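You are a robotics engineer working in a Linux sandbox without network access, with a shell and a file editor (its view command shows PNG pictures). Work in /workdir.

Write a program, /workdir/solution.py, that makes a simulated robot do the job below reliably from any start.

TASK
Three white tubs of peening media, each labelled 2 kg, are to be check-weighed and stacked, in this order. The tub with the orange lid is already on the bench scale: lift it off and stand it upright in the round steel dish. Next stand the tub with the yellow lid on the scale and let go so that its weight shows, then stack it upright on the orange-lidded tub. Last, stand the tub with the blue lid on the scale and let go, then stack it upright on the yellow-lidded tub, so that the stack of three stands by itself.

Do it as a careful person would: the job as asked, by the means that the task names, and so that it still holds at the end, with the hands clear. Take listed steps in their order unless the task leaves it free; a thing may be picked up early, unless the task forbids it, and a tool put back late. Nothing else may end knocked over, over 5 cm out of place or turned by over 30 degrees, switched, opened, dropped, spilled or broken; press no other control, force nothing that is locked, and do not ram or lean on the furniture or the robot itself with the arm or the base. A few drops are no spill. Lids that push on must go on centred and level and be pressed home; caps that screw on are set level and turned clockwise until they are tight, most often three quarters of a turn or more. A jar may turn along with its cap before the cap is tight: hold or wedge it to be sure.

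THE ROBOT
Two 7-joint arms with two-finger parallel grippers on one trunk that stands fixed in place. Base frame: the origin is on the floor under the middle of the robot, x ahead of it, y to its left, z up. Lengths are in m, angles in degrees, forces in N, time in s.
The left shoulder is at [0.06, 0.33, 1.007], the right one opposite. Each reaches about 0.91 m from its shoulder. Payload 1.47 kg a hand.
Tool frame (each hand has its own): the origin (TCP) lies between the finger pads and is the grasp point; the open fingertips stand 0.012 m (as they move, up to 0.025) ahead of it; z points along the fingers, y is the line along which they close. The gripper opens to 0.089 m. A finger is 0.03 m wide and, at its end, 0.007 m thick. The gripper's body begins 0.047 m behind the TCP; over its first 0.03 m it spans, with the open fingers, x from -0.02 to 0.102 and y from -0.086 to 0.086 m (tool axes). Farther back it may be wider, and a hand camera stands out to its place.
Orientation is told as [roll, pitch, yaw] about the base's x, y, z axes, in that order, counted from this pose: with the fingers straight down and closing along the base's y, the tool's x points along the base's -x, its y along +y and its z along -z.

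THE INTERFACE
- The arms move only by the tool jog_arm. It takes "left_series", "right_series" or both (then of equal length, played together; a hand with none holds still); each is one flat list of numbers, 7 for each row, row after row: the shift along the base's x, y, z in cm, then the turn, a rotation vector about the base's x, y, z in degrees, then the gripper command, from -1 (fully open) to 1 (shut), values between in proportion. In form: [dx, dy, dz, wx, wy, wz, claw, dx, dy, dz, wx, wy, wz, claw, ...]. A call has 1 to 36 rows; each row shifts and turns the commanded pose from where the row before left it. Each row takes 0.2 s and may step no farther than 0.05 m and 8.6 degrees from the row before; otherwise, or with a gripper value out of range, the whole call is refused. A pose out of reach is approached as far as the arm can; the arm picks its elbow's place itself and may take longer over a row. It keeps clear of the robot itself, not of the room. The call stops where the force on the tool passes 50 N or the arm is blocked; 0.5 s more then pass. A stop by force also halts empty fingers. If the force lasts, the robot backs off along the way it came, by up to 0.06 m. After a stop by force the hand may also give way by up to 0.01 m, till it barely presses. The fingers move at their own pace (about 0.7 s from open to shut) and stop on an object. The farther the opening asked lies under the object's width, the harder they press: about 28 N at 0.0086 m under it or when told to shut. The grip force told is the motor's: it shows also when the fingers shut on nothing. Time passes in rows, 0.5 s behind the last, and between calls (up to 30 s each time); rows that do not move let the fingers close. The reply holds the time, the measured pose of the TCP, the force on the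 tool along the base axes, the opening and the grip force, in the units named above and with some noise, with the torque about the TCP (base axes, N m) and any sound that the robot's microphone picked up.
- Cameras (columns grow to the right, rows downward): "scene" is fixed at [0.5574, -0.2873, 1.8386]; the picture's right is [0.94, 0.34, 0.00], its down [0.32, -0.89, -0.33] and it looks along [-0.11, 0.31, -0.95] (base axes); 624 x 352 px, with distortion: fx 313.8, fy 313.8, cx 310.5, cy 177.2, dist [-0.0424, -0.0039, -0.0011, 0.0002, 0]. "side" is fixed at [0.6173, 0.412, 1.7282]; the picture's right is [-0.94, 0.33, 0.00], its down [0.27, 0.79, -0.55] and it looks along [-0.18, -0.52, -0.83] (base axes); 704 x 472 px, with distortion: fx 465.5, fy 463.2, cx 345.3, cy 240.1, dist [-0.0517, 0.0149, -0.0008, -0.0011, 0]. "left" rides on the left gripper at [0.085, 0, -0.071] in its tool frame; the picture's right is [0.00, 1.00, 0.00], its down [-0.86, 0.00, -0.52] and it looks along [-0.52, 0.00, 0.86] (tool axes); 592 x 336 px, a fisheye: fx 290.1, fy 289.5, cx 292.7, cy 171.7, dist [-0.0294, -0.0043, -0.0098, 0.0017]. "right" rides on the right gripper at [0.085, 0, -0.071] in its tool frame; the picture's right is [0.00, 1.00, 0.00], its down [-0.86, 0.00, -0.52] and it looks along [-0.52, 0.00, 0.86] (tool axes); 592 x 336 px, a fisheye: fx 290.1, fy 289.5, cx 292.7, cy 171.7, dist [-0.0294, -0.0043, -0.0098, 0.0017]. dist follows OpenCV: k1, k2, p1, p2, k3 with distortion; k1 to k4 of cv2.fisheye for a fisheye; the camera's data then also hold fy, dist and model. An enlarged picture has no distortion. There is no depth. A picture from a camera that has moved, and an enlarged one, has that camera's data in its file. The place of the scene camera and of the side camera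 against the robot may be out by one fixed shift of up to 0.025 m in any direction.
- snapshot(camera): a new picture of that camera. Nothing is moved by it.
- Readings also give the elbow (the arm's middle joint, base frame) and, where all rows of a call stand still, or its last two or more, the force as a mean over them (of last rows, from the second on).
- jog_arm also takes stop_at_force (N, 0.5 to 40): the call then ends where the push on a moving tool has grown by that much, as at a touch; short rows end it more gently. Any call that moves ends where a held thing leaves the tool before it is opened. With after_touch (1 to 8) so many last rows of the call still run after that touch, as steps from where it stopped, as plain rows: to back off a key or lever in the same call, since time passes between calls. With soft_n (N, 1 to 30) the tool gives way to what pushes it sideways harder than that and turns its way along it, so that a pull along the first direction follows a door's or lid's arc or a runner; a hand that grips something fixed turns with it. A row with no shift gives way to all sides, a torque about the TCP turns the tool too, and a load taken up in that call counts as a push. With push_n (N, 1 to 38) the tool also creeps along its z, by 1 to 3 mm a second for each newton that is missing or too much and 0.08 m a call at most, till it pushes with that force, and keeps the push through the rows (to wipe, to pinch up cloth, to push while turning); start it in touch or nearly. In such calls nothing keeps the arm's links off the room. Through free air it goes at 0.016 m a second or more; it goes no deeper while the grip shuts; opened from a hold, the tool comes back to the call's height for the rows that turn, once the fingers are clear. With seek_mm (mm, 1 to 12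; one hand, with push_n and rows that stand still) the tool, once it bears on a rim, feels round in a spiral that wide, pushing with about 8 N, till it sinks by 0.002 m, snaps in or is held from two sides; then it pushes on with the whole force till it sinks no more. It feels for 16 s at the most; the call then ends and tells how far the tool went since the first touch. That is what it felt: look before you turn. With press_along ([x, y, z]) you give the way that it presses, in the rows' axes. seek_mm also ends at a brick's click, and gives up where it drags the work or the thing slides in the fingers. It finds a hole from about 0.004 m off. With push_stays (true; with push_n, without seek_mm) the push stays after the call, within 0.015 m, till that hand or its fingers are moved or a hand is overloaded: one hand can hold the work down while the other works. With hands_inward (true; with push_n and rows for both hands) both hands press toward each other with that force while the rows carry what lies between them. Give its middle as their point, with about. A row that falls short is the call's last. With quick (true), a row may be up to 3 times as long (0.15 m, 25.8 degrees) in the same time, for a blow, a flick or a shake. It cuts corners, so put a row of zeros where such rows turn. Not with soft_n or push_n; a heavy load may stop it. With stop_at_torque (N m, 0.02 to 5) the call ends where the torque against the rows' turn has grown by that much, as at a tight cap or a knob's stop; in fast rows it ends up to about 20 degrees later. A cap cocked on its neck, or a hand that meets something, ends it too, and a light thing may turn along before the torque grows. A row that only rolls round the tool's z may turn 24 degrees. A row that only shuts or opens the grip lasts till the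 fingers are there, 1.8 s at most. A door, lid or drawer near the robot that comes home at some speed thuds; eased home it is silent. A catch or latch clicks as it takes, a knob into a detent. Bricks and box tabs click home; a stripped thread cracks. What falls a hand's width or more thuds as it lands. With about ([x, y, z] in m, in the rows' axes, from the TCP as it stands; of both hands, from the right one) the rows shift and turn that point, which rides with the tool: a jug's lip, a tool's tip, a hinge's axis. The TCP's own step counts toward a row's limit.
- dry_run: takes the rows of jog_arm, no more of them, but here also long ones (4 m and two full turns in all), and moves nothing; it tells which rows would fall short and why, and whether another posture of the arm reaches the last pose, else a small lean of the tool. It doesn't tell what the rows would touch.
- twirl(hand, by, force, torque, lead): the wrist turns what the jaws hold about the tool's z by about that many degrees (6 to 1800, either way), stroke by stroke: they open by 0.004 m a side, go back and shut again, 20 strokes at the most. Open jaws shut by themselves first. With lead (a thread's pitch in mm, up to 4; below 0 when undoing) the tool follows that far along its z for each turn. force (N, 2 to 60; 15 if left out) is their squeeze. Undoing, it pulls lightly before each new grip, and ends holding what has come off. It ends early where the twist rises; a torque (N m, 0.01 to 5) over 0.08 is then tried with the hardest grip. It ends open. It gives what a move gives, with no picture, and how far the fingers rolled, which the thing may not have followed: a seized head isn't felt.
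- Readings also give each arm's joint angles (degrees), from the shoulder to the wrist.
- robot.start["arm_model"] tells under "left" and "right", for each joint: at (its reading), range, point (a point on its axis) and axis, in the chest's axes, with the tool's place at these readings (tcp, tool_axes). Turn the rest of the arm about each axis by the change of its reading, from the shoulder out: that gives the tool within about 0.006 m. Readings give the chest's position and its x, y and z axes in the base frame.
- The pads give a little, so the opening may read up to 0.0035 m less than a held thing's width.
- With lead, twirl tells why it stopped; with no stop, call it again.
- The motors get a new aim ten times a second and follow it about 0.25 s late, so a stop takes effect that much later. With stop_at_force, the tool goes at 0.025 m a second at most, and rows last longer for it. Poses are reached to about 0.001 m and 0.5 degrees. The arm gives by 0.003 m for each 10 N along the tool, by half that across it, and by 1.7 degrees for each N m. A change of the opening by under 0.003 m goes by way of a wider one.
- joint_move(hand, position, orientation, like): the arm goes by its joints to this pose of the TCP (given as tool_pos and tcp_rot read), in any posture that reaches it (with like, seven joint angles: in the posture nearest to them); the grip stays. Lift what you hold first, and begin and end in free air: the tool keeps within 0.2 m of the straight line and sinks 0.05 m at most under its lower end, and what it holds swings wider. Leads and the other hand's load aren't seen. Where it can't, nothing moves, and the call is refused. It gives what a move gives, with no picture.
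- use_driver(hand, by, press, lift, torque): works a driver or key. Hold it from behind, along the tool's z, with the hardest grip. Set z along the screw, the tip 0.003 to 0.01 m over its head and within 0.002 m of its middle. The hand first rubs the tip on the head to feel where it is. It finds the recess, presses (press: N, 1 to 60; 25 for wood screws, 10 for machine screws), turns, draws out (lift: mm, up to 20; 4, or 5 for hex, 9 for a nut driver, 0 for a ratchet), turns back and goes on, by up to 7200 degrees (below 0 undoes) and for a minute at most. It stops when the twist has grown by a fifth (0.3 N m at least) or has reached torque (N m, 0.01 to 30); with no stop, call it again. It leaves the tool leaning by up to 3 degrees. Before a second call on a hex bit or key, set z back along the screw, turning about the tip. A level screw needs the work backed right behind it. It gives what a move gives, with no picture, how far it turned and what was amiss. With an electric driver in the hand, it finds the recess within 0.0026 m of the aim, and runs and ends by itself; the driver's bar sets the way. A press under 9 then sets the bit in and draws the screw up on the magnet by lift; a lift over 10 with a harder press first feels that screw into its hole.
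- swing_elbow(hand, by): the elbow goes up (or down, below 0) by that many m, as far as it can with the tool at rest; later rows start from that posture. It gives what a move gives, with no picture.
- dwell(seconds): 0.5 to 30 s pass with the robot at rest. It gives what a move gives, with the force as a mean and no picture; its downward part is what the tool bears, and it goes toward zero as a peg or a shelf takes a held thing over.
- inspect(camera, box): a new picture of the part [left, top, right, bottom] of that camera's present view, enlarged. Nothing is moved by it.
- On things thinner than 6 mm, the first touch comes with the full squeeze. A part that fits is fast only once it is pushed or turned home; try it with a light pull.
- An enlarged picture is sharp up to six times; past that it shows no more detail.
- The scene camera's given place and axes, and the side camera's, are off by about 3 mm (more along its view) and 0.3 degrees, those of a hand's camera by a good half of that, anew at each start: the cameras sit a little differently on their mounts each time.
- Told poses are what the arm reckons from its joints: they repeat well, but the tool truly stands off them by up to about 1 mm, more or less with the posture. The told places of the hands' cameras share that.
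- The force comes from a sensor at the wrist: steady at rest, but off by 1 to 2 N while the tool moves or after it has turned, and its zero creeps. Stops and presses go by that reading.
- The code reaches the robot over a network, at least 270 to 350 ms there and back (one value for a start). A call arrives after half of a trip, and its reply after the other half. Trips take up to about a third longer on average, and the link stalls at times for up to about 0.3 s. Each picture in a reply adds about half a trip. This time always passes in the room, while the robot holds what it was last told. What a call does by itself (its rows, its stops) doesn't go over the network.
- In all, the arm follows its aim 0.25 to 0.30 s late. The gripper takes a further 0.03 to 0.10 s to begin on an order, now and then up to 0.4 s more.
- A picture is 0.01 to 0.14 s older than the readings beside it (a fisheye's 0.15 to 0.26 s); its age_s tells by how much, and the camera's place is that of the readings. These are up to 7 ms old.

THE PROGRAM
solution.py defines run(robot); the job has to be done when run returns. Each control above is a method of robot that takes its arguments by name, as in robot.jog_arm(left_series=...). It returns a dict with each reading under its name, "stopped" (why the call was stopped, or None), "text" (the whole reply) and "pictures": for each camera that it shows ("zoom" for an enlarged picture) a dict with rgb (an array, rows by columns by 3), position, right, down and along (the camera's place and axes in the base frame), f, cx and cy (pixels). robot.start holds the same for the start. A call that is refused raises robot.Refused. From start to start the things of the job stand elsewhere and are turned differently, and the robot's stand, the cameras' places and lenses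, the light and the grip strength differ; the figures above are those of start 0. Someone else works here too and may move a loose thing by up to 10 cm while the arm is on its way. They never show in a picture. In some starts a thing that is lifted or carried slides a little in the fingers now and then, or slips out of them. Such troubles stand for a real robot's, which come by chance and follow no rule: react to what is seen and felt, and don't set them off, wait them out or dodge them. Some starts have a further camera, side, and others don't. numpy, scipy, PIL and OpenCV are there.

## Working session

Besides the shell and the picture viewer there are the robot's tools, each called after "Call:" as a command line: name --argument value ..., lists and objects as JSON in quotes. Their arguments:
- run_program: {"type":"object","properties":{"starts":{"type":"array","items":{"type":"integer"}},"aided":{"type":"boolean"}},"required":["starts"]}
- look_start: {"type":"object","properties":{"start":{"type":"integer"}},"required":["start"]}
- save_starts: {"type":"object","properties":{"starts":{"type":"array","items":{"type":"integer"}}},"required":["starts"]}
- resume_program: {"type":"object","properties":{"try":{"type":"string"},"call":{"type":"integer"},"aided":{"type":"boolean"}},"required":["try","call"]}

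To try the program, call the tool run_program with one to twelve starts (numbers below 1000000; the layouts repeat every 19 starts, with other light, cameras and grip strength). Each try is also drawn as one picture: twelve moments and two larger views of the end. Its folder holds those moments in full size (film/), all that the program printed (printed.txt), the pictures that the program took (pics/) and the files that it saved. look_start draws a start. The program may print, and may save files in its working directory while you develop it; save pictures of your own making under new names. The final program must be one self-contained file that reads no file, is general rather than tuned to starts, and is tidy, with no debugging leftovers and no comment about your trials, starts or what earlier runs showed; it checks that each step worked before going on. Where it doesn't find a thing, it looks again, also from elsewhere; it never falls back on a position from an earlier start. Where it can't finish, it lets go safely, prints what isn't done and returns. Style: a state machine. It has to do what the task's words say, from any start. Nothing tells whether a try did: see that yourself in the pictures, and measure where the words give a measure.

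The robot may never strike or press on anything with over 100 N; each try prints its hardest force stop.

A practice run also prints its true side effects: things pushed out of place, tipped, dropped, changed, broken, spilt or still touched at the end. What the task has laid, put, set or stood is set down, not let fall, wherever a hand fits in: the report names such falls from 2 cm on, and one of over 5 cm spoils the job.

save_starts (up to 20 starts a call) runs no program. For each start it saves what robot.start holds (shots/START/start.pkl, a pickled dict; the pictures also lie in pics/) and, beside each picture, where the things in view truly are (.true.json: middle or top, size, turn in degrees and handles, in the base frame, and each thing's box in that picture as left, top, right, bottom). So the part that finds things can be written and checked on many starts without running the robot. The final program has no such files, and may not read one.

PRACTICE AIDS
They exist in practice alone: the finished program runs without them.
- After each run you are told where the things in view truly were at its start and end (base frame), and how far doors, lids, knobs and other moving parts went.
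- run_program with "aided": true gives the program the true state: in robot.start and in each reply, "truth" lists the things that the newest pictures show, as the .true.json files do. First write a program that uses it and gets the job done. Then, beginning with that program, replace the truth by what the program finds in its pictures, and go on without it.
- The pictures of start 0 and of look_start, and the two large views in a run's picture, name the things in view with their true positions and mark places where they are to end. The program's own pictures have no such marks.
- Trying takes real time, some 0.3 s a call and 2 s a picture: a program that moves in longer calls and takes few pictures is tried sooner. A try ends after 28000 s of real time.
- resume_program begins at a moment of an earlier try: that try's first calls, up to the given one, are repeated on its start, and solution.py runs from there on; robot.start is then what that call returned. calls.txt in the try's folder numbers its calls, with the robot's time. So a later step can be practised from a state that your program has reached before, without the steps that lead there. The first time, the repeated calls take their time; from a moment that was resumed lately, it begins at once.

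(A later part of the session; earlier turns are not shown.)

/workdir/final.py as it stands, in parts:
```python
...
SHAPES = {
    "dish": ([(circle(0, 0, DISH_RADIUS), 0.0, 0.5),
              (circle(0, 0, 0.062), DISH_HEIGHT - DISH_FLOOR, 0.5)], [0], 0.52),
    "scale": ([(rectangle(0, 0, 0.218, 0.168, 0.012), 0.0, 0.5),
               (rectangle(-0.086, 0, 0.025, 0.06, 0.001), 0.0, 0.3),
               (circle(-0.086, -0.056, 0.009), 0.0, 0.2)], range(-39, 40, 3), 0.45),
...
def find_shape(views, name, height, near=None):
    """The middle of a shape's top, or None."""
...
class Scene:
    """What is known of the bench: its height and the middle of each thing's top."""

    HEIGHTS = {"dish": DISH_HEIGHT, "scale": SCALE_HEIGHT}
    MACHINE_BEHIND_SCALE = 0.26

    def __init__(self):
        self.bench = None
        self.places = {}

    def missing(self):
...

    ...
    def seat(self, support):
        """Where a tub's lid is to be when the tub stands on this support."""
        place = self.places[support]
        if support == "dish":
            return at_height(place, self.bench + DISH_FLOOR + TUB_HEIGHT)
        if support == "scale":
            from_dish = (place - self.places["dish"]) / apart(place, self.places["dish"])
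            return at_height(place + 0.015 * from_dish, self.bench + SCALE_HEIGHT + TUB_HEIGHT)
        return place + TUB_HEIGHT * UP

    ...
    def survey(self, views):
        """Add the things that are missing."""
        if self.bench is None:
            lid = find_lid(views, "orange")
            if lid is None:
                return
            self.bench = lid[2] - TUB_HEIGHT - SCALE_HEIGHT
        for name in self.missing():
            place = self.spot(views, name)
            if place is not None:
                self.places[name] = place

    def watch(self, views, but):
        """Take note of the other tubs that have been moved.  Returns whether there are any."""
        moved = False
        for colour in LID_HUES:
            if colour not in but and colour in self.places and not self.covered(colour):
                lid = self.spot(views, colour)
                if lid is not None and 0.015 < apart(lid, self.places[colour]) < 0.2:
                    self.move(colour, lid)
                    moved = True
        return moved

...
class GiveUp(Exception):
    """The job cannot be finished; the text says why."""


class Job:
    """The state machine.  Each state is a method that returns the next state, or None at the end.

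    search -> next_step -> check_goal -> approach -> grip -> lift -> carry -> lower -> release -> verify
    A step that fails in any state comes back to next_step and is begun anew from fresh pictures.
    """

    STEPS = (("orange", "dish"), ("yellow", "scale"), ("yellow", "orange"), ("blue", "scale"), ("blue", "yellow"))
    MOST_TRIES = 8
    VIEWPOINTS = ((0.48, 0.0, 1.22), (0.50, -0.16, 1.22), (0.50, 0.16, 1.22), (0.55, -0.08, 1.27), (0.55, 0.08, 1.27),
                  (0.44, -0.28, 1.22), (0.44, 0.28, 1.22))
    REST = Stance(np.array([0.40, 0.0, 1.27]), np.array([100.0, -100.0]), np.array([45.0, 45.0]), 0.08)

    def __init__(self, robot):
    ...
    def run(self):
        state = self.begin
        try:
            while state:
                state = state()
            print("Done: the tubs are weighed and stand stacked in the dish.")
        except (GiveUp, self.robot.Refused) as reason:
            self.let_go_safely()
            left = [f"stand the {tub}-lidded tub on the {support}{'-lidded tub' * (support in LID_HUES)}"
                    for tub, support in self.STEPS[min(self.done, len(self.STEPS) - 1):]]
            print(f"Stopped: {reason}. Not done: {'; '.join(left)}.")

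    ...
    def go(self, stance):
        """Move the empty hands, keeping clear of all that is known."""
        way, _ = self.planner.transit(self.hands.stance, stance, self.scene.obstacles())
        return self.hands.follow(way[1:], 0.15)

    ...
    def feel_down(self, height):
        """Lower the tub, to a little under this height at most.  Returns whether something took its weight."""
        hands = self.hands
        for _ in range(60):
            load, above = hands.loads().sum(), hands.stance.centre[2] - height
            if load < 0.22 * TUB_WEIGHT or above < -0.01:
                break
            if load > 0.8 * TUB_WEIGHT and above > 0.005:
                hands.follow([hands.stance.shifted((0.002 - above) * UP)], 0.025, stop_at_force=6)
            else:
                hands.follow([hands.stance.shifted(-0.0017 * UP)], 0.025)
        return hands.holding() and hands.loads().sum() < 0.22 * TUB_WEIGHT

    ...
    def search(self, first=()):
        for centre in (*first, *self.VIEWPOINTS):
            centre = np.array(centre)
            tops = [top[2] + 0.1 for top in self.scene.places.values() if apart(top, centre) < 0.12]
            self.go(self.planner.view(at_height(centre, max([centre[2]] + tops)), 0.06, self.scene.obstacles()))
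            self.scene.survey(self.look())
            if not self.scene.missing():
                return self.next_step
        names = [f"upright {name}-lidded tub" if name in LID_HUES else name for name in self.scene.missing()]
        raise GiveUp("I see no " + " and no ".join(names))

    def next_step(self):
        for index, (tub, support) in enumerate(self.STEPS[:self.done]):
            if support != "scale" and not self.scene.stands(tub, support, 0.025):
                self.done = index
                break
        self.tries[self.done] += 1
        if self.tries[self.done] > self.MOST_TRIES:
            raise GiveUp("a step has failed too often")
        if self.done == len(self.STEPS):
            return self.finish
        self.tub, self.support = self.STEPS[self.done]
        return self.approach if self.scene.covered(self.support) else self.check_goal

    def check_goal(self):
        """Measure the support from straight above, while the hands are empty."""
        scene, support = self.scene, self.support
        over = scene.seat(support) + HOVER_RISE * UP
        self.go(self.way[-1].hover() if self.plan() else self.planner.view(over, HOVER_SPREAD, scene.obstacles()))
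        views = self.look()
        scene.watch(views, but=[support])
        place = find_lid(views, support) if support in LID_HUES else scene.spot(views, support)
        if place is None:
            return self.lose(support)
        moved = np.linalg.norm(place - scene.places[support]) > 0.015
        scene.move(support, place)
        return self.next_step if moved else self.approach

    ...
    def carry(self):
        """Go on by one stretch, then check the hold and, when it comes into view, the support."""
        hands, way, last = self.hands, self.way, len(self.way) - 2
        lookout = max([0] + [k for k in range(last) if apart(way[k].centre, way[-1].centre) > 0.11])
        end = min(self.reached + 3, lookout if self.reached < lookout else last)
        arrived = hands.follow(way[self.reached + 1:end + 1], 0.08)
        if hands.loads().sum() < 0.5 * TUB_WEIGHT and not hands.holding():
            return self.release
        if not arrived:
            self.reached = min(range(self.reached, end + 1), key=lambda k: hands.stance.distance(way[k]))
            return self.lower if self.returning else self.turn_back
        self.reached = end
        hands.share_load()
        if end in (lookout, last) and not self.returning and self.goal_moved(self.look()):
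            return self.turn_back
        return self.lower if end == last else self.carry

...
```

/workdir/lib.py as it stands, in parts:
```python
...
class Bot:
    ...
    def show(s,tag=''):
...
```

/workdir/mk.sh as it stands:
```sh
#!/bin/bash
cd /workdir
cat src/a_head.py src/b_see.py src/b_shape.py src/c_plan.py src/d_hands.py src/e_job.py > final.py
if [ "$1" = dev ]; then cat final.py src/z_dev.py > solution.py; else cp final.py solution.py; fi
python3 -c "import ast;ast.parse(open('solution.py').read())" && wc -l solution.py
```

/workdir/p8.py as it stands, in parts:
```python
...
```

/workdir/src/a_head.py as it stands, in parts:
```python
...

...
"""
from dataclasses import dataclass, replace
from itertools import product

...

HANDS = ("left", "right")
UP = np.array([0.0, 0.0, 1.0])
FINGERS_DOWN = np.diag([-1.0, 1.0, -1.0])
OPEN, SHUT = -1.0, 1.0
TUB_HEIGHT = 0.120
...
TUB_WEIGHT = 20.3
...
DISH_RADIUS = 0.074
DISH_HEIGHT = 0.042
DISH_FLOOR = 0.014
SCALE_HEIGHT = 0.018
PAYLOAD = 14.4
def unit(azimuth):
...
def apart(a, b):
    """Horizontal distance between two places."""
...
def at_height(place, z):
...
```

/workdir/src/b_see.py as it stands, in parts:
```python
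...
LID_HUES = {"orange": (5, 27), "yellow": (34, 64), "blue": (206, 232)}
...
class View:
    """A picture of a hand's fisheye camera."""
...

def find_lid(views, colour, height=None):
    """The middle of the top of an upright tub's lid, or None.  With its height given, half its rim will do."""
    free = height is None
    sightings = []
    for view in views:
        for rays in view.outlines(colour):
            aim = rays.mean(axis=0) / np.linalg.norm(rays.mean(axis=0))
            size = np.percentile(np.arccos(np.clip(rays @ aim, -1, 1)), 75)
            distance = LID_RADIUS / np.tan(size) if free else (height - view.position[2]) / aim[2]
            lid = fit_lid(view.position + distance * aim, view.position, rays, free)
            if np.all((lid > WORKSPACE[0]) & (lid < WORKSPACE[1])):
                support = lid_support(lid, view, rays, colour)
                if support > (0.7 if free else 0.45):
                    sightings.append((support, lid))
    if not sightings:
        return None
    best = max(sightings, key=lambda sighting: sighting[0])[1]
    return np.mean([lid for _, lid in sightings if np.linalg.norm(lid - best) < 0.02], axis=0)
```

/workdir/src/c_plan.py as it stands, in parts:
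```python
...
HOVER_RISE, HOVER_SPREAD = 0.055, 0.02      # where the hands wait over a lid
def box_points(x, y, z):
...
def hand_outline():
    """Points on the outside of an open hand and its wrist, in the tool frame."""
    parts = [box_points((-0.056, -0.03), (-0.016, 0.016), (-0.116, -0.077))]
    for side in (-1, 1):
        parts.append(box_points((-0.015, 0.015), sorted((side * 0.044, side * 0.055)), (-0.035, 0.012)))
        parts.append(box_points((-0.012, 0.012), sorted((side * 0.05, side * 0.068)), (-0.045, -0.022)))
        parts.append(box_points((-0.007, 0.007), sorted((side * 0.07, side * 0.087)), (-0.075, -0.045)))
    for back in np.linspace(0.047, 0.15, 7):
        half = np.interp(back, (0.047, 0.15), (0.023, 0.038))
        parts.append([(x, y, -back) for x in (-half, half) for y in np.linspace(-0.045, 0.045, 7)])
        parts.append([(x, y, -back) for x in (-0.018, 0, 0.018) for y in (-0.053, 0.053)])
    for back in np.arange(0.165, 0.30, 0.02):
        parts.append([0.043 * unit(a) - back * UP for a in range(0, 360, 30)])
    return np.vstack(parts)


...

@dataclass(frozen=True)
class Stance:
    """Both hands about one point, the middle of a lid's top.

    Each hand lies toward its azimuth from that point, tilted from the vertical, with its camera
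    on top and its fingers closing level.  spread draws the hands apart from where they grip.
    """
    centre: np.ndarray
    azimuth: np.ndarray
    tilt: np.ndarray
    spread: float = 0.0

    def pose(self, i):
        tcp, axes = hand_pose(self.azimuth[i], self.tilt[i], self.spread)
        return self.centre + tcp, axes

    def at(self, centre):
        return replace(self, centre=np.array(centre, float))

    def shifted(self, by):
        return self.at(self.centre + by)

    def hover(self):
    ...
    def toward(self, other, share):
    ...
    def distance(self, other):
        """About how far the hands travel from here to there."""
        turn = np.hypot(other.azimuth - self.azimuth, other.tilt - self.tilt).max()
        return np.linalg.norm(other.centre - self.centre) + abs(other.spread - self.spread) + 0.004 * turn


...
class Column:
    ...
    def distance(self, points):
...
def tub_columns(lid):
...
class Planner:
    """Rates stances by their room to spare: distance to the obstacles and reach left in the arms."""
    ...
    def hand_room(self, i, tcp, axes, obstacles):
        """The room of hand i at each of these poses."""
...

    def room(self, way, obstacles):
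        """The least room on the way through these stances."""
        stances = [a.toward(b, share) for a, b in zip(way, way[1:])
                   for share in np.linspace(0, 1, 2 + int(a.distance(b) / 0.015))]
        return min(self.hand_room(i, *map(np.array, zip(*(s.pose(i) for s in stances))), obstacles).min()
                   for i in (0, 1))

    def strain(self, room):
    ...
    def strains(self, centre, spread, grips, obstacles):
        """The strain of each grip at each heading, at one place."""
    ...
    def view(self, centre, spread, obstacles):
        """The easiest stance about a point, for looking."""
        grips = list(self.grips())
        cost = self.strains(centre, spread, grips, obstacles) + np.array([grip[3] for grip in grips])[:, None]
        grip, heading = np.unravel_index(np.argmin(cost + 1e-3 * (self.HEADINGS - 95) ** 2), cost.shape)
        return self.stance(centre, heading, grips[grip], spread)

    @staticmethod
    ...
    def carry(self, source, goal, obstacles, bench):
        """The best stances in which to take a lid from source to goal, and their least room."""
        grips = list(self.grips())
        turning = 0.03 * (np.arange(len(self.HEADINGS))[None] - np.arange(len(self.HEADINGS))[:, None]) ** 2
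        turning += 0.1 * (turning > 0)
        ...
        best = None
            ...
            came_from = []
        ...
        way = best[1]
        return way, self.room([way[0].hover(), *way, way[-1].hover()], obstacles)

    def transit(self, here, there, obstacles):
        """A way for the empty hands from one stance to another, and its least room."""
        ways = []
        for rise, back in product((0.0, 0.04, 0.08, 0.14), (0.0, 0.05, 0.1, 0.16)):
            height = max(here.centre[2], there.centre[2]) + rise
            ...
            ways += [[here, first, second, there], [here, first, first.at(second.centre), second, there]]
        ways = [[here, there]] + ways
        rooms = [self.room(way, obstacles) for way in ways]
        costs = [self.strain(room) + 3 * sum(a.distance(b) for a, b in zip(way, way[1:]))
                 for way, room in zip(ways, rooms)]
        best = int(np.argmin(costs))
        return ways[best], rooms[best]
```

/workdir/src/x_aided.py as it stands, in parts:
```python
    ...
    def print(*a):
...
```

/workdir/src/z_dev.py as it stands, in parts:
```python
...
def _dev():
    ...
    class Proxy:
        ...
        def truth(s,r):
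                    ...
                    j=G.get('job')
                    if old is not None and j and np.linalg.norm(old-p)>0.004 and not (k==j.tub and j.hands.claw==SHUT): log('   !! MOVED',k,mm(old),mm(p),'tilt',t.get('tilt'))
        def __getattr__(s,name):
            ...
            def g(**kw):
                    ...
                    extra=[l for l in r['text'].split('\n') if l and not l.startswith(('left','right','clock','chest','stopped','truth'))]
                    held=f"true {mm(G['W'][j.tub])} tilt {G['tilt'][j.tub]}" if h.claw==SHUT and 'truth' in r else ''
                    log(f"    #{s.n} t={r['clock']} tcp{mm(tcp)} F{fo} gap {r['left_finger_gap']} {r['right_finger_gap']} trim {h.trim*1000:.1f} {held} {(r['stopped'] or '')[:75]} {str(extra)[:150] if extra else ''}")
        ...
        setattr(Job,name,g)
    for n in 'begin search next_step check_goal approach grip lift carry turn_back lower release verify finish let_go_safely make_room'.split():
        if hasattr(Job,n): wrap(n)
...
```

```bash
cd /workdir && cp -r src src_v1 && python3 - <<'E'
import re
def sub(f,a,b):
    s=open(f).read(); assert s.count(a)==1,(f,a,s.count(a)); open(f,'w').write(s.replace(a,b))
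sub('src/a_head.py','from dataclasses import dataclass, replace','from dataclasses import dataclass, field, replace')
f='src/b_see.py'
sub(f,'''def find_lid(views, colour, height=None):
    """The middle of the top of an upright tub's lid, or None.  With its height given, half its rim will do."""''',
'''def find_lid(views, colour, height=None, least=0.7):
    """The middle of the top of an upright tub's lid, or None.  least is the share of its rim that must show."""''')
sub(f,'if support > (0.7 if free else 0.45):','if support > least:')
f='src/c_plan.py'
sub(f,'''    parts = [box_points((-0.056, -0.03), (-0.016, 0.016), (-0.116, -0.077))]
''','''    parts = [box_points((-0.056, -0.03), (-0.016, 0.016), (-0.116, -0.077)),
             box_points((0.05, 0.102), (-0.017, 0.017), (-0.098, -0.047))]
''')
sub(f,'"""Points on the outside of an open hand and its wrist, in the tool frame."""','"""Points on the outside of an open hand, its camera and its wrist, in the tool frame."""')
sub(f,'''    on top and its fingers closing level.  spread draws the hands apart from where they grip.
    """''','''    on top and its fingers closing level.  spread draws the hands apart from where they grip, and
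    aside takes a hand that has no part in the work out of the way.
    """''')
sub(f,'''    spread: float = 0.0

    def pose''','''    spread: float = 0.0
    aside: np.ndarray = field(default_factory=lambda: np.zeros((2, 3)))

    def pose''')
sub(f,'return self.centre + tcp, axes','return self.centre + self.aside[i] + tcp, axes')
sub(f,'''        return np.linalg.norm(other.centre - self.centre) + abs(other.spread - self.spread) + 0.004 * turn''',
'''        shift = np.linalg.norm(other.centre + other.aside - self.centre - self.aside, axis=1).max()
        return shift + abs(other.spread - self.spread) + 0.004 * turn''')
sub(f,'''    def room(self, way, obstacles):
        """The least room on the way through these stances."""
        stances = [a.toward(b, share) for a, b in zip(way, way[1:])
                   for share in np.linspace(0, 1, 2 + int(a.distance(b) / 0.015))]
        return min(self.hand_room(i, *map(np.array, zip(*(s.pose(i) for s in stances))), obstacles).min()
                   for i in (0, 1))
''','''    def rooms(self, way, obstacles):
        """The room at short steps along the way through these stances."""
        stances = in_steps(way, 0.015)
        return np.minimum(*(self.hand_room(i, *map(np.array, zip(*(s.pose(i) for s in stances))), obstacles)
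                            for i in (0, 1)))
''')
sub(f,'''@dataclass(frozen=True)
class Column:''','''def in_steps(way, step):
    """The way through these stances, divided into steps that are at most so long."""
    return way[:1] + [a.toward(b, share) for a, b in zip(way, way[1:])
                      for share in np.linspace(0, 1, 1 + int(np.ceil(a.distance(b) / step)))[1:]]


@dataclass(frozen=True)
class Column:''')
sub(f,'''        """The easiest stance about a point, for looking."""
        grips = list(self.grips())
        cost = self.strains(centre, spread, grips, obstacles) + np.array([grip[3] for grip in grips])[:, None]
        grip, heading = np.unravel_index(np.argmin(cost + 1e-3 * (self.HEADINGS - 95) ** 2), cost.shape)
        return self.stance(centre, heading, grips[grip], spread)
''','''        """The easiest stance for looking: about this point or, for want of room, before and above it."""
        grips = list(self.grips())
        for back in np.arange(0, 0.25, 0.03):
            point = centre + back * np.array([-1.0, -centre[1], 0.8])
            cost = self.strains(point, spread, grips, obstacles) + np.array([grip[3] for grip in grips])[:, None]
            if cost.min() < self.strain(0.005):
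                break
        grip, heading = np.unravel_index(np.argmin(cost + 1e-3 * (self.HEADINGS - 95) ** 2), cost.shape)
        return self.stance(point, heading, grips[grip], spread)
''')
sub(f,"return way, self.room([way[0].hover(), *way, way[-1].hover()], obstacles)\n",'''return way, self.rooms([way[0].hover(), *way, way[-1].hover()], obstacles).min()

    def slide(self, source, goal, parked, obstacles):
        """The hand that can best drag a lid from source to goal, its stance at the source, and its least room.

        It grips across the lid's middle and pulls nearly along the line on which its fingers close, so
        that the tub cannot pivot between them.  The other hand stays about where it is parked.
        """
        options = []
        for (i, side), heading, tilt in product(enumerate((1, -1)), range(30, 171, 10), (30, 15, 0)):
            if abs(unit(side * heading) @ (goal - source)) < 0.35 * apart(source, goal):
                works = np.arange(2) == i
                stance = Stance(source, np.where(works, side * heading, parked.azimuth),
                                np.where(works, tilt, parked.tilt), -0.019)
                stance = replace(stance, aside=np.outer(~works, parked.pose(1 - i)[0] - stance.pose(1 - i)[0]))
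                way = [stance.at(p) for p in (source + HOVER_RISE * UP, source, goal, goal + HOVER_RISE * UP)]
                room = self.rooms(way, obstacles).min()
                options.append((self.strain(room) - 10 * side * source[1] + 0.01 * abs(heading - 90), i, stance, room))
        return min(options, key=lambda option: option[0])[1:]
''')
sub(f,'''        """A way for the empty hands from one stance to another, and its least room."""''','''        """A way for the empty hands from one stance to another."""''')
sub(f,'''        ways = []
        for rise, back''','''        ways = [[here, there]]
        for rise, back''')
sub(f,'''        ways = [[here, there]] + ways
        rooms = [self.room(way, obstacles) for way in ways]
        costs = [self.strain(room) + 3 * sum(a.distance(b) for a, b in zip(way, way[1:]))
                 for way, room in zip(ways, rooms)]
        best = int(np.argmin(costs))
        return ways[best], rooms[best]''','''        return min(ways, key=lambda way: np.sum(self.strain(self.rooms(way, obstacles)) + 0.15))''')
E
cat > src/d_hands.py <<'E'


# ---------------------------------------------------------------------------------------------
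# Moving: both hands together, along a line of stances
# ---------------------------------------------------------------------------------------------

class Hands:
    """Turns stances into rows of jog_arm, and keeps the newest readings."""

    ROW_TIME = 0.2
    MOST_ROWS = 33

    def __init__(self, robot):
        self.robot = robot
        self.reading = robot.start
        self.claws = np.full(2, OPEN)
        self.stance = None             # the stance last commanded
        self.aim = self.poses()        # the poses from which the next rows count
        self.trim = 0.0                # the left hand is held this much higher, the right one lower
        self.zero = np.zeros((2, 3))   # what the force sensors read with no load

    def poses(self):
        return [(np.array(self.reading[f"{hand}_tool_pos"]),
                 Rotation.from_euler("xyz", self.reading[f"{hand}_tcp_rot"], degrees=True).as_matrix() @ FINGERS_DOWN)
                for hand in HANDS]

    def offsets(self, stance):
        """How far each hand is measured to be from its place in a stance."""
        return np.array([pose[0] - stance.pose(i)[0] for i, pose in enumerate(self.poses())])

    def centre(self):
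        """Where the centre of the stance is measured to be."""
        return self.stance.centre + self.offsets(self.stance).mean(axis=0)

    def forces(self):
        return np.array([self.reading.get(f"{hand}_mean force", self.reading[f"{hand}_contact_force"])
                         for hand in HANDS]) - self.zero

    def loads(self):
        """The weight that each hand bears."""
        return -self.forces()[:, 2]

    def gaps(self):
        return np.array([self.reading[f"{hand}_finger_gap"] for hand in HANDS])

    def gripping(self):
        """Which of the hands are shut on a lid."""
        return (self.claws == SHUT) & (self.gaps() > 0.055)

    def tare(self):
        self.zero = self.forces() + self.zero

    def targets(self, stance):
        return [(stance.pose(i)[0] + sign * self.trim * UP, stance.pose(i)[1]) for i, sign in enumerate((1, -1))]

    def send(self, targets, **options):
        """One call through these pairs of poses.  Returns whether the hands got to the last."""
        series = {}
        for i, hand in enumerate(HANDS):
            line = [self.aim[i]] + [target[i] for target in targets]
            series[f"{hand}_series"] = [
                float(value) for (p, r), (q, s) in zip(line, line[1:])
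                for value in (*(100 * (q - p)), *Rotation.from_matrix(s @ r.T).as_rotvec(degrees=True), self.claws[i])]
        self.reading = self.robot.jog_arm(**series, **options)
        miss = max(np.linalg.norm(pose[0] - target[0]) for pose, target in zip(self.poses(), targets[-1]))
        arrived = not self.reading["stopped"] and miss < 0.015
        unloaded = np.all(self.claws == OPEN) and np.abs(self.forces()).max() < 4
        self.aim = targets[-1] if arrived and not (unloaded and miss > 0.0015) else self.poses()
        return arrived

    def swing_to(self, stance):
        """Bring the hands into a stance from any poses in free air."""
        goals = self.targets(stance)
        turns = [Rotation.from_matrix(goal[1] @ aim[1].T).as_rotvec() for goal, aim in zip(goals, self.aim)]
        count = 1 + int(max(max(np.linalg.norm(goal[0] - aim[0]) / 0.025, np.degrees(np.linalg.norm(turn)) / 6)
                            for goal, aim, turn in zip(goals, self.aim, turns)))
        targets = [[(aim[0] + share * (goal[0] - aim[0]), Rotation.from_rotvec(share * turn).as_matrix() @ aim[1])
                    for goal, aim, turn in zip(goals, self.aim, turns)] for share in np.linspace(0, 1, count + 1)[1:]]
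        self.stance = stance
        return all(self.send(targets[k:k + self.MOST_ROWS]) for k in range(0, count, self.MOST_ROWS))

    def follow(self, way, speed, **options):
        """Go through these stances, starting and ending gently.  Returns whether the hands arrived."""
        if max(np.linalg.norm(aim[0] - target[0]) for aim, target in zip(self.aim, self.targets(self.stance))) > 0.015:
            if not self.swing_to(self.stance):
                return False
        way = [self.stance, *way]
        marks = np.cumsum([0.0] + [a.distance(b) + 1e-9 for a, b in zip(way, way[1:])])
        calls = int(np.ceil(marks[-1] / (speed * self.ROW_TIME * (self.MOST_ROWS - 4))))
        for start, end in zip(np.arange(calls) * marks[-1] / calls, np.arange(1, calls + 1) * marks[-1] / calls):
            count = 2 + int(np.ceil((end - start) / (speed * self.ROW_TIME)))
            pace = np.minimum(np.minimum(np.arange(1, count + 1), np.arange(count, 0, -1)), 3)
            stances = []
            for mark in start + (end - start) * np.cumsum(pace) / pace.sum():
                k = min(np.searchsorted(marks, mark, side="right") - 1, len(way) - 2)
                stances.append(way[k].toward(way[k + 1], (mark - marks[k]) / (marks[k + 1] - marks[k])))
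            if not self.send([self.targets(s) for s in stances + stances[-1:] * 3], **options):
                self.note_stop([self.stance, *stances])
                return False
            self.stance = stances[-1]
        return True

    def note_stop(self, way):
        """Work out which stance the hands were left in on this way: a touch leaves them on its line."""
        self.stance = min(in_steps(way, 0.0005), key=lambda stance: np.sum(self.offsets(stance) ** 2))
        if "line" in (self.reading["stopped"] or ""):
            self.aim = self.targets(self.stance)
        else:
            self.stance = self.stance.at(self.centre())

    def hold(self, rows=4):
        self.send([self.targets(self.stance)] * rows)

    def wait(self, seconds):
        self.reading = self.robot.dwell(seconds=seconds)

    def shut(self, which=(0, 1)):
        self.tare()
        self.claws[list(which)] = SHUT
        self.hold(6)

    def open(self, which=(0, 1)):
        self.claws[list(which)] = OPEN
        for _ in range(3):
            if self.gaps()[list(which)].min() < 0.087:
                self.hold(5)
        self.trim = 0.0

    def share_load(self):
        """Have the hand that bears too much held a little lower from now on.  Returns whether one does."""
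        left, right = self.loads()
        uneven = self.gripping().all() and max(left, right) > 0.88 * PAYLOAD
        if uneven:
            self.trim = np.clip(self.trim - 0.0001 * (left - right), -0.003, 0.003)
        return uneven

    def withdraw_empty(self):
        """Take away a hand that has lost the lid while the other still holds it.  Returns whether there is one."""
        empty = (self.claws == SHUT) & ~self.gripping()
        if not (empty.any() and self.gripping().any()):
            return False
        i = int(np.argmax(empty))
        self.open([i])
        away = self.stance.hover().pose(i)[0] - self.stance.pose(i)[0]
        self.follow([replace(self.stance, aside=np.outer(empty, away))], 0.08)
        return True
E
cat > src/e_job.py <<'E'


# ---------------------------------------------------------------------------------------------
# The job
# ---------------------------------------------------------------------------------------------

class Scene:
    """What is known of the bench: its height and the middle of each thing's top."""

    HEIGHTS = {"dish": DISH_HEIGHT, "scale": SCALE_HEIGHT}
    MACHINE_BEHIND_SCALE = 0.26

    def __init__(self):
        self.bench = None
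        self.places = {}
        self.homes = {}                        # where each thing was first seen
        self.missing = [*LID_HUES, *SHAPES]    # the last place of a missing thing is only kept clear of

    def obstacles(self, but=None):
        columns = [column for colour in LID_HUES if colour in self.places and colour != but
                   for column in tub_columns(self.places[colour])]
        if "dish" in self.places:
            columns.append(Column(self.places["dish"], DISH_RADIUS))
        if "scale" in self.places:
            columns.append(Column(self.places["scale"] + [self.MACHINE_BEHIND_SCALE + 50, 0, 2], 50))
        return columns

    def seat(self, support):
        """Where a tub's lid is to be when the tub stands on this support."""
        place = self.places[support]
        if support == "dish":
            return at_height(place, self.bench + DISH_FLOOR + TUB_HEIGHT)
        if support == "scale":
            from_dish = (place - self.places["dish"]) / apart(place, self.places["dish"])
            return at_height(place + 0.015 * from_dish, self.bench + SCALE_HEIGHT + TUB_HEIGHT)
        return place + TUB_HEIGHT * UP

    def stands(self, tub, support, within):
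        lid, seat = self.places[tub], self.seat(support)
        return apart(lid, seat) < within and abs(lid[2] - seat[2]) < 0.007

    def covers(self, tub, support):
        lid, reach = self.places[tub], 0.12 if support == "scale" else 0.07
        return apart(lid, self.places[support]) < reach and lid[2] > self.seat(support)[2] - 0.009

    def covered(self, support):
        return any(self.covers(tub, support) for tub in LID_HUES)

    def freer_place(self, tub):
        """Where to slide a tub for more room: to the scale's front if it is on the scale, or else back home."""
        place = self.seat("scale") - [0.035, 0, 0] if self.covers(tub, "scale") else self.homes[tub] - [0.02, 0, 0]
        return at_height(place, self.places[tub][2])

    def spot(self, views, name):
        """A thing's place as seen from afar, for which its height must be known or rounded to a tier."""
        if name in SHAPES:
            return find_shape(views, name, self.bench + self.HEIGHTS[name], self.places.get(name))
        if name in self.missing:
            lid = find_lid(views, name)
            tier = 1 if lid is None else max(round((lid[2] - self.bench) / TUB_HEIGHT), 1)
            return find_lid(views, name, self.bench + DISH_FLOOR + tier * TUB_HEIGHT, least=0.52)
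        return find_lid(views, name, self.places[name][2], least=0.52)

    def survey(self, views):
        """Add the things that are missing."""
        if self.bench is None:
            lid = find_lid(views, "orange")
            if lid is None:
                return
            self.bench = lid[2] - TUB_HEIGHT - SCALE_HEIGHT
        for name in list(self.missing):
            place = self.spot(views, name)
            if place is not None:
                self.places[name] = place
                self.homes.setdefault(name, place)
                self.missing.remove(name)

    def watch(self, views, but):
        """Take note of the other tubs that have been moved."""
        for colour in LID_HUES:
            if colour != but and not self.covered(colour):
                lid = self.spot(views, colour)
                if lid is not None and 0.015 < apart(lid, self.places[colour]) < 0.2:
                    self.move(colour, lid)

    def move(self, name, place):
        """A stacked tub found elsewhere at its old height has taken along what it stood on."""
        old = self.places[name]
        if name in LID_HUES and abs(place[2] - old[2]) < 0.008:
            place = at_height(place, old[2])
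            for other, under in self.places.items():
                if other != "scale" and under[2] < old[2] and apart(under, old) < 0.03:
                    self.places[other] = under + place - old
        self.places[name] = place


class GiveUp(Exception):
    """The job cannot be finished; the text says why."""


class Job:
    """The state machine.  Each state is a method that returns the next state, or None at the end.

    begin -> search -> next_step -> check_goal -> approach -> grip -> lift -> carry -> lower -> release -> verify
    A step that fails in any state comes back to next_step and is begun anew from fresh pictures.
    """

    STEPS = (("orange", "dish"), ("yellow", "scale"), ("yellow", "orange"), ("blue", "scale"), ("blue", "yellow"))
    MOST_TRIES = 10
    VIEWPOINTS = ((0.48, 0.0, 1.22), (0.50, -0.16, 1.22), (0.50, 0.16, 1.22), (0.55, -0.08, 1.27), (0.55, 0.08, 1.27),
                  (0.44, -0.28, 1.22), (0.44, 0.28, 1.22))
    REST = Stance(np.array([0.40, 0.0, 1.27]), np.array([100.0, -100.0]), np.array([45.0, 45.0]), 0.08)
    PARKED = replace(REST, spread=0.25)

    def __init__(self, robot):
        self.robot = robot
        self.hands = Hands(robot)
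        self.planner = Planner(robot.start)
        self.scene = Scene()
        self.done = 0              # how many of the steps are done
        self.tries = [0] * (len(self.STEPS) + 1)
        self.tub = self.support = None
        self.way = []              # the stances in which the tub is carried
        self.reached = 0           # the index of the last of them that it has reached
        self.turns_back = 0        # how often it has been sent back to where it was picked up
        self.doubted = set()       # the steps whose support has looked moved during a carry
        self.set_down = False      # the tub was lowered onto its support before it was let go

    def run(self):
        state = self.begin
        try:
            while state:
                state = state()
            print("Done: the tubs are weighed and stand stacked in the dish.")
        except (GiveUp, self.robot.Refused) as reason:
            self.let_go_safely()
            left = [f"stand the {tub}-lidded tub on the {support}{'-lidded tub' * (support in LID_HUES)}"
                    for tub, support in self.STEPS[min(self.done, len(self.STEPS) - 1):]]
            print(f"Stopped: {reason}. Not done: {'; '.join(left)}.")

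    # Helpers

    def look(self):
        return [View(self.robot.snapshot(camera=hand)["pictures"][hand]) for hand in HANDS]

    def go(self, stance):
        """Move the empty hands, keeping clear of all that is known."""
        return self.hands.follow(self.planner.transit(self.hands.stance, stance, self.scene.obstacles())[1:], 0.15)

    def go_over(self, centre, spread=HOVER_SPREAD):
        return self.go(self.planner.view(centre, spread, self.scene.obstacles()))

    def plan(self):
        self.way, room = self.planner.carry(self.scene.places[self.tub], self.scene.seat(self.support),
                                            self.scene.obstacles(but=self.tub), self.scene.bench)
        return room > 0

    def lose(self, name):
        """Search for a thing that is not where it was, beginning over that place."""
        self.scene.missing.append(name)
        return lambda: self.search(first=[at_height(self.scene.places[name] - [0.02, 0, 0], self.scene.bench + 0.3)])

    def let_go_safely(self):
        if self.hands.gripping().any():
            self.feel_down(self.scene.bench + TUB_HEIGHT)
        self.hands.open()
        self.hands.follow([self.hands.stance.hover()], 0.06)
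        self.go(self.REST)

    def feel_down(self, height):
        """Lower the tub, to a little under this height at most.  Returns whether something took its weight."""
        hands = self.hands
        for _ in range(60):
            hands.withdraw_empty()
            share, above = hands.loads().sum() / TUB_WEIGHT, hands.centre()[2] - height
            if share < 0.22 or above < -0.01:
                break
            if share > 0.8 and above > 0.004:
                hands.follow([hands.stance.shifted(-above * UP)], 0.025, stop_at_force=6)
            else:
                hands.follow([hands.stance.shifted(-(0.0025 if share > 0.6 else 0.0017) * UP)], 0.025)
        return hands.gripping().any() and hands.loads().sum() < 0.22 * TUB_WEIGHT

    def goal_moved(self, views):
        """Whether the support is seen elsewhere.  Once it has been measured anew, that measure counts."""
        if self.done in self.doubted:
            return False
        place = self.scene.spot(views, self.support)
        limit = 0.03 if self.support == "scale" else 0.012
        if place is not None and apart(place, self.scene.places[self.support]) > limit:
            self.doubted.add(self.done)
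        return self.done in self.doubted

    # States

    def begin(self):
        self.hands.swing_to(self.REST.at(self.VIEWPOINTS[0]))
        return self.search

    def search(self, first=()):
        for centre in (*first, *self.VIEWPOINTS):
            height = max([centre[2]] + [top[2] + 0.1 for top in self.scene.places.values()])
            self.go_over(at_height(centre, height), spread=0.06)
            self.scene.survey(self.look())
            if not self.scene.missing:
                return self.next_step
        names = [f"upright {name}-lidded tub" if name in LID_HUES else name for name in self.scene.missing]
        raise GiveUp("I see no " + " and no ".join(names))

    def next_step(self):
        for index, (tub, support) in enumerate(self.STEPS[:self.done]):
            if support != "scale" and not self.scene.stands(tub, support, 0.025):
                self.done = index
                break
        self.tries[self.done] += 1
        if self.tries[self.done] > self.MOST_TRIES:
            raise GiveUp("a step has failed too often")
        if self.done == len(self.STEPS):
            return self.finish
        self.tub, self.support = self.STEPS[self.done]
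        self.set_down = False
        return self.approach if self.scene.covered(self.support) else self.check_goal

    def check_goal(self):
        """Measure the support from straight above, while the hands are empty."""
        scene, support = self.scene, self.support
        if self.plan():
            self.go(self.way[-1].hover())
        else:
            self.go_over(scene.seat(support) + HOVER_RISE * UP)
        views = self.look()
        scene.watch(views, but=support)
        place = find_lid(views, support) if support in LID_HUES else scene.spot(views, support)
        if place is None:
            return self.lose(support)
        moved = np.linalg.norm(place - scene.places[support]) > 0.015
        scene.move(support, place)
        return self.next_step if moved else self.approach

    def approach(self):
        """Hover over the tub and measure it, until the hands are right over it."""
        scene = self.scene
        for _ in range(4):
            has_room = self.plan()
            if has_room:
                self.go(self.way[0].hover())
            else:
                self.go_over(scene.places[self.tub] + HOVER_RISE * UP)
            views = self.look()
            scene.watch(views, but=self.tub)
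            lid = find_lid(views, self.tub)
            if lid is None:
                return self.lose(self.tub)
            correction = lid - scene.places[self.tub]
            scene.places[self.tub] = lid
            if np.linalg.norm(correction) < 0.005:
                break
        else:
            return self.next_step
        if not has_room:
            return self.make_room
        if self.done == 0 and apart(lid, scene.places["scale"]) < 0.04:
            scene.bench = lid[2] - TUB_HEIGHT - SCALE_HEIGHT
        self.way[:2] = [stance.shifted(correction) for stance in self.way[:2]]
        return self.grip

    def make_room(self):
        """Slide a tub that two hands cannot get at to a freer place, with one hand that takes half its weight."""
        hands, scene = self.hands, self.scene
        lid, goal = scene.places[self.tub], scene.freer_place(self.tub)
        if apart(lid, goal) < 0.015:
            raise GiveUp(f"the hands have no room to carry the {self.tub}-lidded tub")
        i, stance, room = self.planner.slide(lid, goal, self.PARKED, scene.obstacles(but=self.tub))
        if room < 0:
            raise GiveUp(f"no hand can get at the {self.tub}-lidded tub")
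        if (self.go(self.PARKED) and self.go(stance.shifted(HOVER_RISE * UP))
                and hands.follow([stance], 0.025, stop_at_force=6)):
            hands.shut([i])
            rise = 0.0
            while hands.gripping().any() and hands.loads()[i] < 0.35 * TUB_WEIGHT and rise < 0.008:
                rise += 0.0015
                hands.follow([stance.shifted(rise * UP)], 0.025)
            if hands.gripping().any():
                hands.follow([stance.at(goal + rise * UP)], 0.025, stop_at_force=20)
                hands.follow([hands.stance.shifted(-rise * UP)], 0.025)
                scene.places[self.tub] = at_height(hands.stance.centre, lid[2])
        hands.open()
        hands.follow([hands.stance.shifted(HOVER_RISE * UP)], 0.05)
        self.go(self.PARKED)
        return self.next_step

    def grip(self):
        hands = self.hands
        if hands.follow([self.way[0].hover()], 0.05) and hands.follow([self.way[0]], 0.025, stop_at_force=6):
            lid = find_lid(self.look(), self.tub, self.way[0].centre[2], least=0.45)
            if lid is not None and apart(lid, hands.centre()) < 0.005:
                hands.shut()
                if np.all(np.abs(hands.gaps() - 0.0775) < 0.004):
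                    return self.lift
        return self.release

    def lift(self):
        """Take the tub's weight, half in each hand."""
        self.reached = self.turns_back = 0
        self.hands.follow([self.way[0].shifted(0.01 * UP)], 0.015)
        if self.hands.loads().sum() < 0.6 * TUB_WEIGHT:
            return self.release
        for _ in range(3):
            if self.hands.share_load():
                self.hands.hold()
        return self.turn_back if self.hands.withdraw_empty() else self.carry

    def carry(self):
        """Go on by one stretch, then check the hold and, when it comes into view, the support."""
        hands, way, last = self.hands, self.way, len(self.way) - 2
        lookout = max([0] + [k for k in range(last) if apart(way[k].centre, way[-1].centre) > 0.11])
        end = min(self.reached + 3, lookout if self.reached < lookout else last)
        if not hands.follow(way[self.reached + 1:end + 1], 0.08):
            self.reached = min(range(self.reached, end), key=lambda k: (
                way[k].distance(hands.stance) + hands.stance.distance(way[k + 1]) - way[k].distance(way[k + 1])))
            hands.withdraw_empty()
            return self.turn_back if hands.gripping().any() else self.release
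        self.reached = end
        if not hands.gripping().any():
            return self.release
        if hands.withdraw_empty():
            return self.turn_back
        hands.share_load()
        if end == lookout and not self.turns_back and self.goal_moved(self.look()):
            return self.turn_back
        return self.lower if end == last else self.carry

    def turn_back(self):
        """Head for where the tub was picked up; after two more stops on that way, set it down where it is."""
        here = self.hands.stance
        rest = self.way[self.reached + 1:] if self.turns_back else self.way[self.reached::-1]
        self.turns_back += 1
        if len(rest) < 2 or self.turns_back > 3:
            return self.put_back
        self.way, self.reached = [here] + [replace(stance, aside=here.aside) for stance in rest], 0
        return self.carry

    def lower(self):
        """Centre the tub over its support, as it now sits in the fingers, and stand it there."""
        if self.turns_back:
            return self.put_back
        hands, seat = self.hands, self.scene.seat(self.support)
        views = self.look()
        if self.goal_moved(views):
            return self.turn_back
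        lid = find_lid(views, self.tub)
        seat = seat if lid is None else seat - (lid - hands.centre())
        hands.follow([hands.stance.shifted(at_height(seat - hands.centre(), 0.0))], 0.025)
        self.set_down = self.feel_down(seat[2]) and hands.centre()[2] < seat[2] + 0.01
        return self.release if self.set_down or not hands.gripping().any() else self.turn_back

    def put_back(self):
        self.feel_down(self.scene.bench + TUB_HEIGHT)
        return self.release

    def release(self):
        self.scene.places[self.tub] = self.hands.centre()
        self.hands.open()
        self.hands.follow([self.hands.stance.hover()], 0.05)
        return self.verify

    def verify(self):
        """Let the weight show, and look where the tub has come to stand."""
        if self.set_down and self.support == "scale":
            self.hands.wait(2.0)
        lid = find_lid(self.look(), self.tub)
        if lid is None:
            return self.lose(self.tub)
        self.scene.places[self.tub] = lid
        within = 0.02 if self.support == "scale" else min(0.005 + 0.003 * self.tries[self.done], 0.015)
        if self.set_down and self.scene.stands(self.tub, self.support, within):
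            self.done += 1
        return self.next_step

    def finish(self):
        """Draw the hands back and see that the stack still stands, unless a search has just shown that."""
        top = self.scene.places["blue"]
        self.go_over(top + [-0.15, 0.0, 0.08], spread=0.08)
        if self.tries[-1] == 1:
            lid = self.scene.spot(self.look(), "blue")
            if lid is None or apart(lid, top) > 0.015:
                return self.lose("blue")
        return None


def run(robot):
    Job(robot).run()
E
sed -i 's/j.hands.claw==SHUT/(j.hands.claws==SHUT).any()/; s/if h.claw==SHUT/if (h.claws==SHUT).any()/; s/let_go_safely make_room/let_go_safely make_room put_back/' src/z_dev.py
./mk.sh dev; grep -o "stopped in row[^\"]*line[^\"]*" -h runs/0*/printed.txt runs/0*/*.txt | sort | uniq -c | sort -rn | head -5 | cut -c1-250
```

```text
1078 solution.py
      2 stopped in row 9 (right hand): the force on the tool changed by as much as was asked; the commanded pose now lies on the row's line, as far along as the tool got
      2 stopped in row 8 (right hand): the force on the tool changed by as much as was asked; the commanded pose now lies on the row's line, as far along as the tool got
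      2 stopped in row 8 (left hand): the force on the tool changed by as much as was asked; the commanded pose now lies on the row's line, as far along as the tool got
      2 stopped in row 15 (right hand): the force on the tool changed by as much as was asked; the commanded pose now lies on the row's line, as far along as the tool got
      2 stopped in row 10 (right hand): the force on the tool changed by as much as was asked; the commanded pose now lies on the row's line, as far along as the tool got
```

```bash
cd /workdir && python3 - <<'E'
def sub(f,a,b):
    s=open(f).read(); assert s.count(a)==1,(f,a,s.count(a)); open(f,'w').write(s.replace(a,b))
f='src/d_hands.py'
s=open(f).read()
a=s.index('    def send(self'); b=s.index('    def follow(self')
s=s[:a]+'''    def rows(self, before, after):
        """The rows of both hands from one pair of poses to the next."""
        steps = np.array([[100 * (q - p), Rotation.from_matrix(s @ r.T).as_rotvec(degrees=True)]
                          for (p, r), (q, s) in zip(before, after)])
        count = 1 + int(np.max(np.linalg.norm(steps, axis=2) / [3.5, 8.0]))
        return [np.column_stack([steps.reshape(2, 6) / count, self.claws])] * count

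    def send(self, stances, **options):
        """Go through these stances, a row for each.  Returns whether the hands got to the last."""
        line = [self.aim] + [self.targets(stance) for stance in stances]
        rows = np.array([row for pair in zip(line, line[1:]) for row in self.rows(*pair)])
        for first in range(0, len(rows), self.MOST_ROWS):
            left, right = rows[first:first + self.MOST_ROWS].transpose(1, 0, 2).reshape(2, -1).tolist()
            self.reading = self.robot.jog_arm(left_series=left, right_series=right, **options)
            if self.reading["stopped"]:
                break
        miss = max(np.linalg.norm(pose[0] - target[0]) for pose, target in zip(self.poses(), line[-1]))
        if self.reading["stopped"] or miss > 0.015:
            self.note_stop([self.stance, *stances])
            return False
        unloaded = np.all(self.claws == OPEN) and np.abs(self.forces()).max() < 4
        self.stance, self.aim = stances[-1], self.poses() if unloaded and miss > 0.0015 else line[-1]
        return True

    def note_stop(self, way):
        """Work out where on this way the hands were left: a touch leaves their aim on its line."""
        self.stance = min(in_steps(way, 0.001), key=lambda stance: np.sum(self.offsets(stance) ** 2))
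        if "row's line" in (self.reading["stopped"] or ""):
            self.aim = self.targets(self.stance)
        else:
            self.stance, self.aim = self.stance.at(self.centre()), self.poses()

'''+s[b:]
a=s.index('        if max(np.linalg.norm(aim[0] - target[0])'); b=s.index('        way = [self.stance, *way]')
s=s[:a]+s[b:]
a=s.index('            if not self.send([self.targets(s)'); b=s.index('    def wait(')
s=s[:a]+'''            if not self.send(stances + stances[-1:] * 3, **options):
                return False
        return True

    def hold(self, rows=4):
        self.send([self.stance] * rows)

'''+s[b:]
s=s.replace('MOST_ROWS = 33','MOST_ROWS = 36').replace('(self.MOST_ROWS - 4)','(self.MOST_ROWS - 7)')
s=s.replace('def __init__(self, robot):','def __init__(self, robot, stance):').replace('self.stance = None             #','self.stance = stance           #')
open(f,'w').write(s)
f='src/e_job.py'
sub(f,'self.hands = Hands(robot)','self.hands = Hands(robot, self.REST.at(self.VIEWPOINTS[0]))')
sub(f,'''        self.hands.swing_to(self.REST.at(self.VIEWPOINTS[0]))
''','''        """Turn the hands from how they stand into their first stance."""
        self.hands.hold()
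''')
E
./mk.sh dev && cat > p13.py <<'E'
exec(open('p8.py').read().split("if __name__")[0])
import time
np.set_printoptions(precision=3,suppress=True)
# nominal plans and slides
for sx in (.53,.63):
  for step,(tub,sup) in enumerate(Job.STEPS):
    S=scene(sx,-.07,step); t=time.time(); way,room=P.carry(S.places[tub],S.seat(sup),S.obstacles(tub),.85)
    print(sx,tub,sup,round(room*1e3),way[0].azimuth,way[-1].azimuth,way[0].tilt,len(way),round(time.time()-t,1))
for sx in (.53,.63):
  for step,d in [(4,(.06,.07)),(4,(.06,.0)),(4,(0,.05)),(4,(0,.025)),(4,(.06,-.03)),(1,(.09,.1)),(1,(.09,0)),(1,(.09,-.05)),(3,(.09,-.1)),(3,(.09,-.05))]:
    tub,sup=Job.STEPS[step]; S=scene(sx,-.07,step); S.homes=dict(scene(sx,-.07,0).places)
    base=S.places['scale'] if step==4 else S.places[tub]; S.places[tub]=at_height(base+[*d,0],S.places[tub][2])
    r0=P.carry(S.places[tub],S.seat(sup),S.obstacles(tub),.85)[1]
    g=S.freer_place(tub); t=time.time(); i,st_,room=P.slide(S.places[tub],g,Job.PARKED,S.obstacles(tub)); t=time.time()-t
    v=P.view(S.places[tub]+HOVER_RISE*UP,HOVER_SPREAD,S.obstacles())
    r1=P.carry(g,S.seat(sup),S.obstacles(tub),.85)[1]
    print(sx,tub,d,'room',round(r0*1e3),'slide',HANDS[i],st_.azimuth[i],st_.tilt[i],round(room*1e3),'after',round(r1*1e3),'view',v.centre-S.places[tub],round(t,1))
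E
python3 p13.py
```

```text
1072 solution.py
0.53 orange dish 22 [  60. -120.] [  60. -120.] [45. 45.] 7 0.7
0.53 yellow scale 11 [  60. -125.] [  60. -125.] [55. 35.] 12 2.5
0.53 yellow orange 27 [  65. -115.] [  65. -115.] [45. 45.] 8 1.1
0.53 blue scale 28 [135. -50.] [140. -45.] [45. 45.] 6 0.8
0.53 blue yellow 28 [140. -45.] [ 95. -90.] [50. 50.] 10 1.4
0.63 orange dish 26 [  75. -115.] [  75. -115.] [40. 50.] 7 0.8
0.63 yellow scale 10 [  80. -120.] [110. -90.] [55. 35.] 12 2.9
0.63 yellow orange 23 [ 90. -95.] [ 90. -95.] [45. 45.] 8 1.2
0.63 blue scale 16 [125. -75.] [130. -70.] [40. 50.] 6 0.7
0.63 blue yellow 11 [135. -65.] [  95. -105.] [55. 55.] 10 1.4
0.53 blue (0.06, 0.07) room -31 slide right -60.0 30.0 16 after 29 view [-0.09   0.     0.127] 0.1
0.53 blue (0.06, 0.0) room 9 slide right -90.0 30.0 82 after 29 view [0.    0.    0.055] 0.1
0.53 blue (0, 0.05) room -8 slide right -40.0 30.0 37 after 29 view [-0.03   0.001  0.079] 0.1
0.53 blue (0, 0.025) room 9 slide right -60.0 30.0 58 after 29 view [0.    0.    0.055] 0.1
0.53 blue (0.06, -0.03) room 23 slide right -90.0 30.0 100 after 29 view [0.    0.    0.055] 0.2
0.53 yellow (0.09, 0.1) room 14 slide left 120.0 30.0 77 after 9 view [0.    0.    0.055] 0.2
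0.53 yellow (0.09, 0) room 16 slide left 90.0 30.0 64 after 9 view [0.    0.    0.055] 0.2
0.53 yellow (0.09, -0.05) room 8 slide left 80.0 30.0 52 after 9 view [0.    0.    0.055] 0.2
0.53 blue (0.09, -0.1) room 25 slide right -120.0 30.0 100 after 28 view [0.    0.    0.055] 0.2
0.53 blue (0.09, -0.05) room 27 slide right -100.0 30.0 80 after 28 view [0.    0.    0.055] 0.2
0.63 blue (0.06, 0.07) room -34 slide left 150.0 15.0 -6 after 15 view [-0.09   0.     0.127] 0.2
0.63 blue (0.06, 0.0) room -10 slide right -90.0 30.0 28 after 15 view [-0.03   0.002  0.079] 0.1
0.63 blue (0, 0.05) room -27 slide left 170.0 30.0 4 after 15 view [-0.03   0.001  0.079] 0.1
0.63 blue (0, 0.025) room -13 slide left 120.0 15.0 27 after 15 view [-0.03   0.001  0.079] 0.1
0.63 blue (0.06, -0.03) room -5 slide right -90.0 30.0 32 after 15 view [0.    0.    0.055] 0.1
0.63 yellow (0.09, 0.1) room -58 slide left 120.0 30.0 49 after 9 view [-0.09  -0.031  0.127] 0.2
0.63 yellow (0.09, 0) room -11 slide left 110.0 30.0 41 after 9 view [-0.03  -0.008  0.079] 0.1
0.63 yellow (0.09, -0.05) room -9 slide left 80.0 30.0 -28 after 9 view [0.    0.    0.055] 0.1
0.63 blue (0.09, -0.1) room -38 slide right -120.0 30.0 62 after 16 view [-0.06   0.02   0.103] 0.1
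0.63 blue (0.09, -0.05) room -15 slide right -110.0 30.0 48 after 16 view [-0.03   0.008  0.079] 0.1
```

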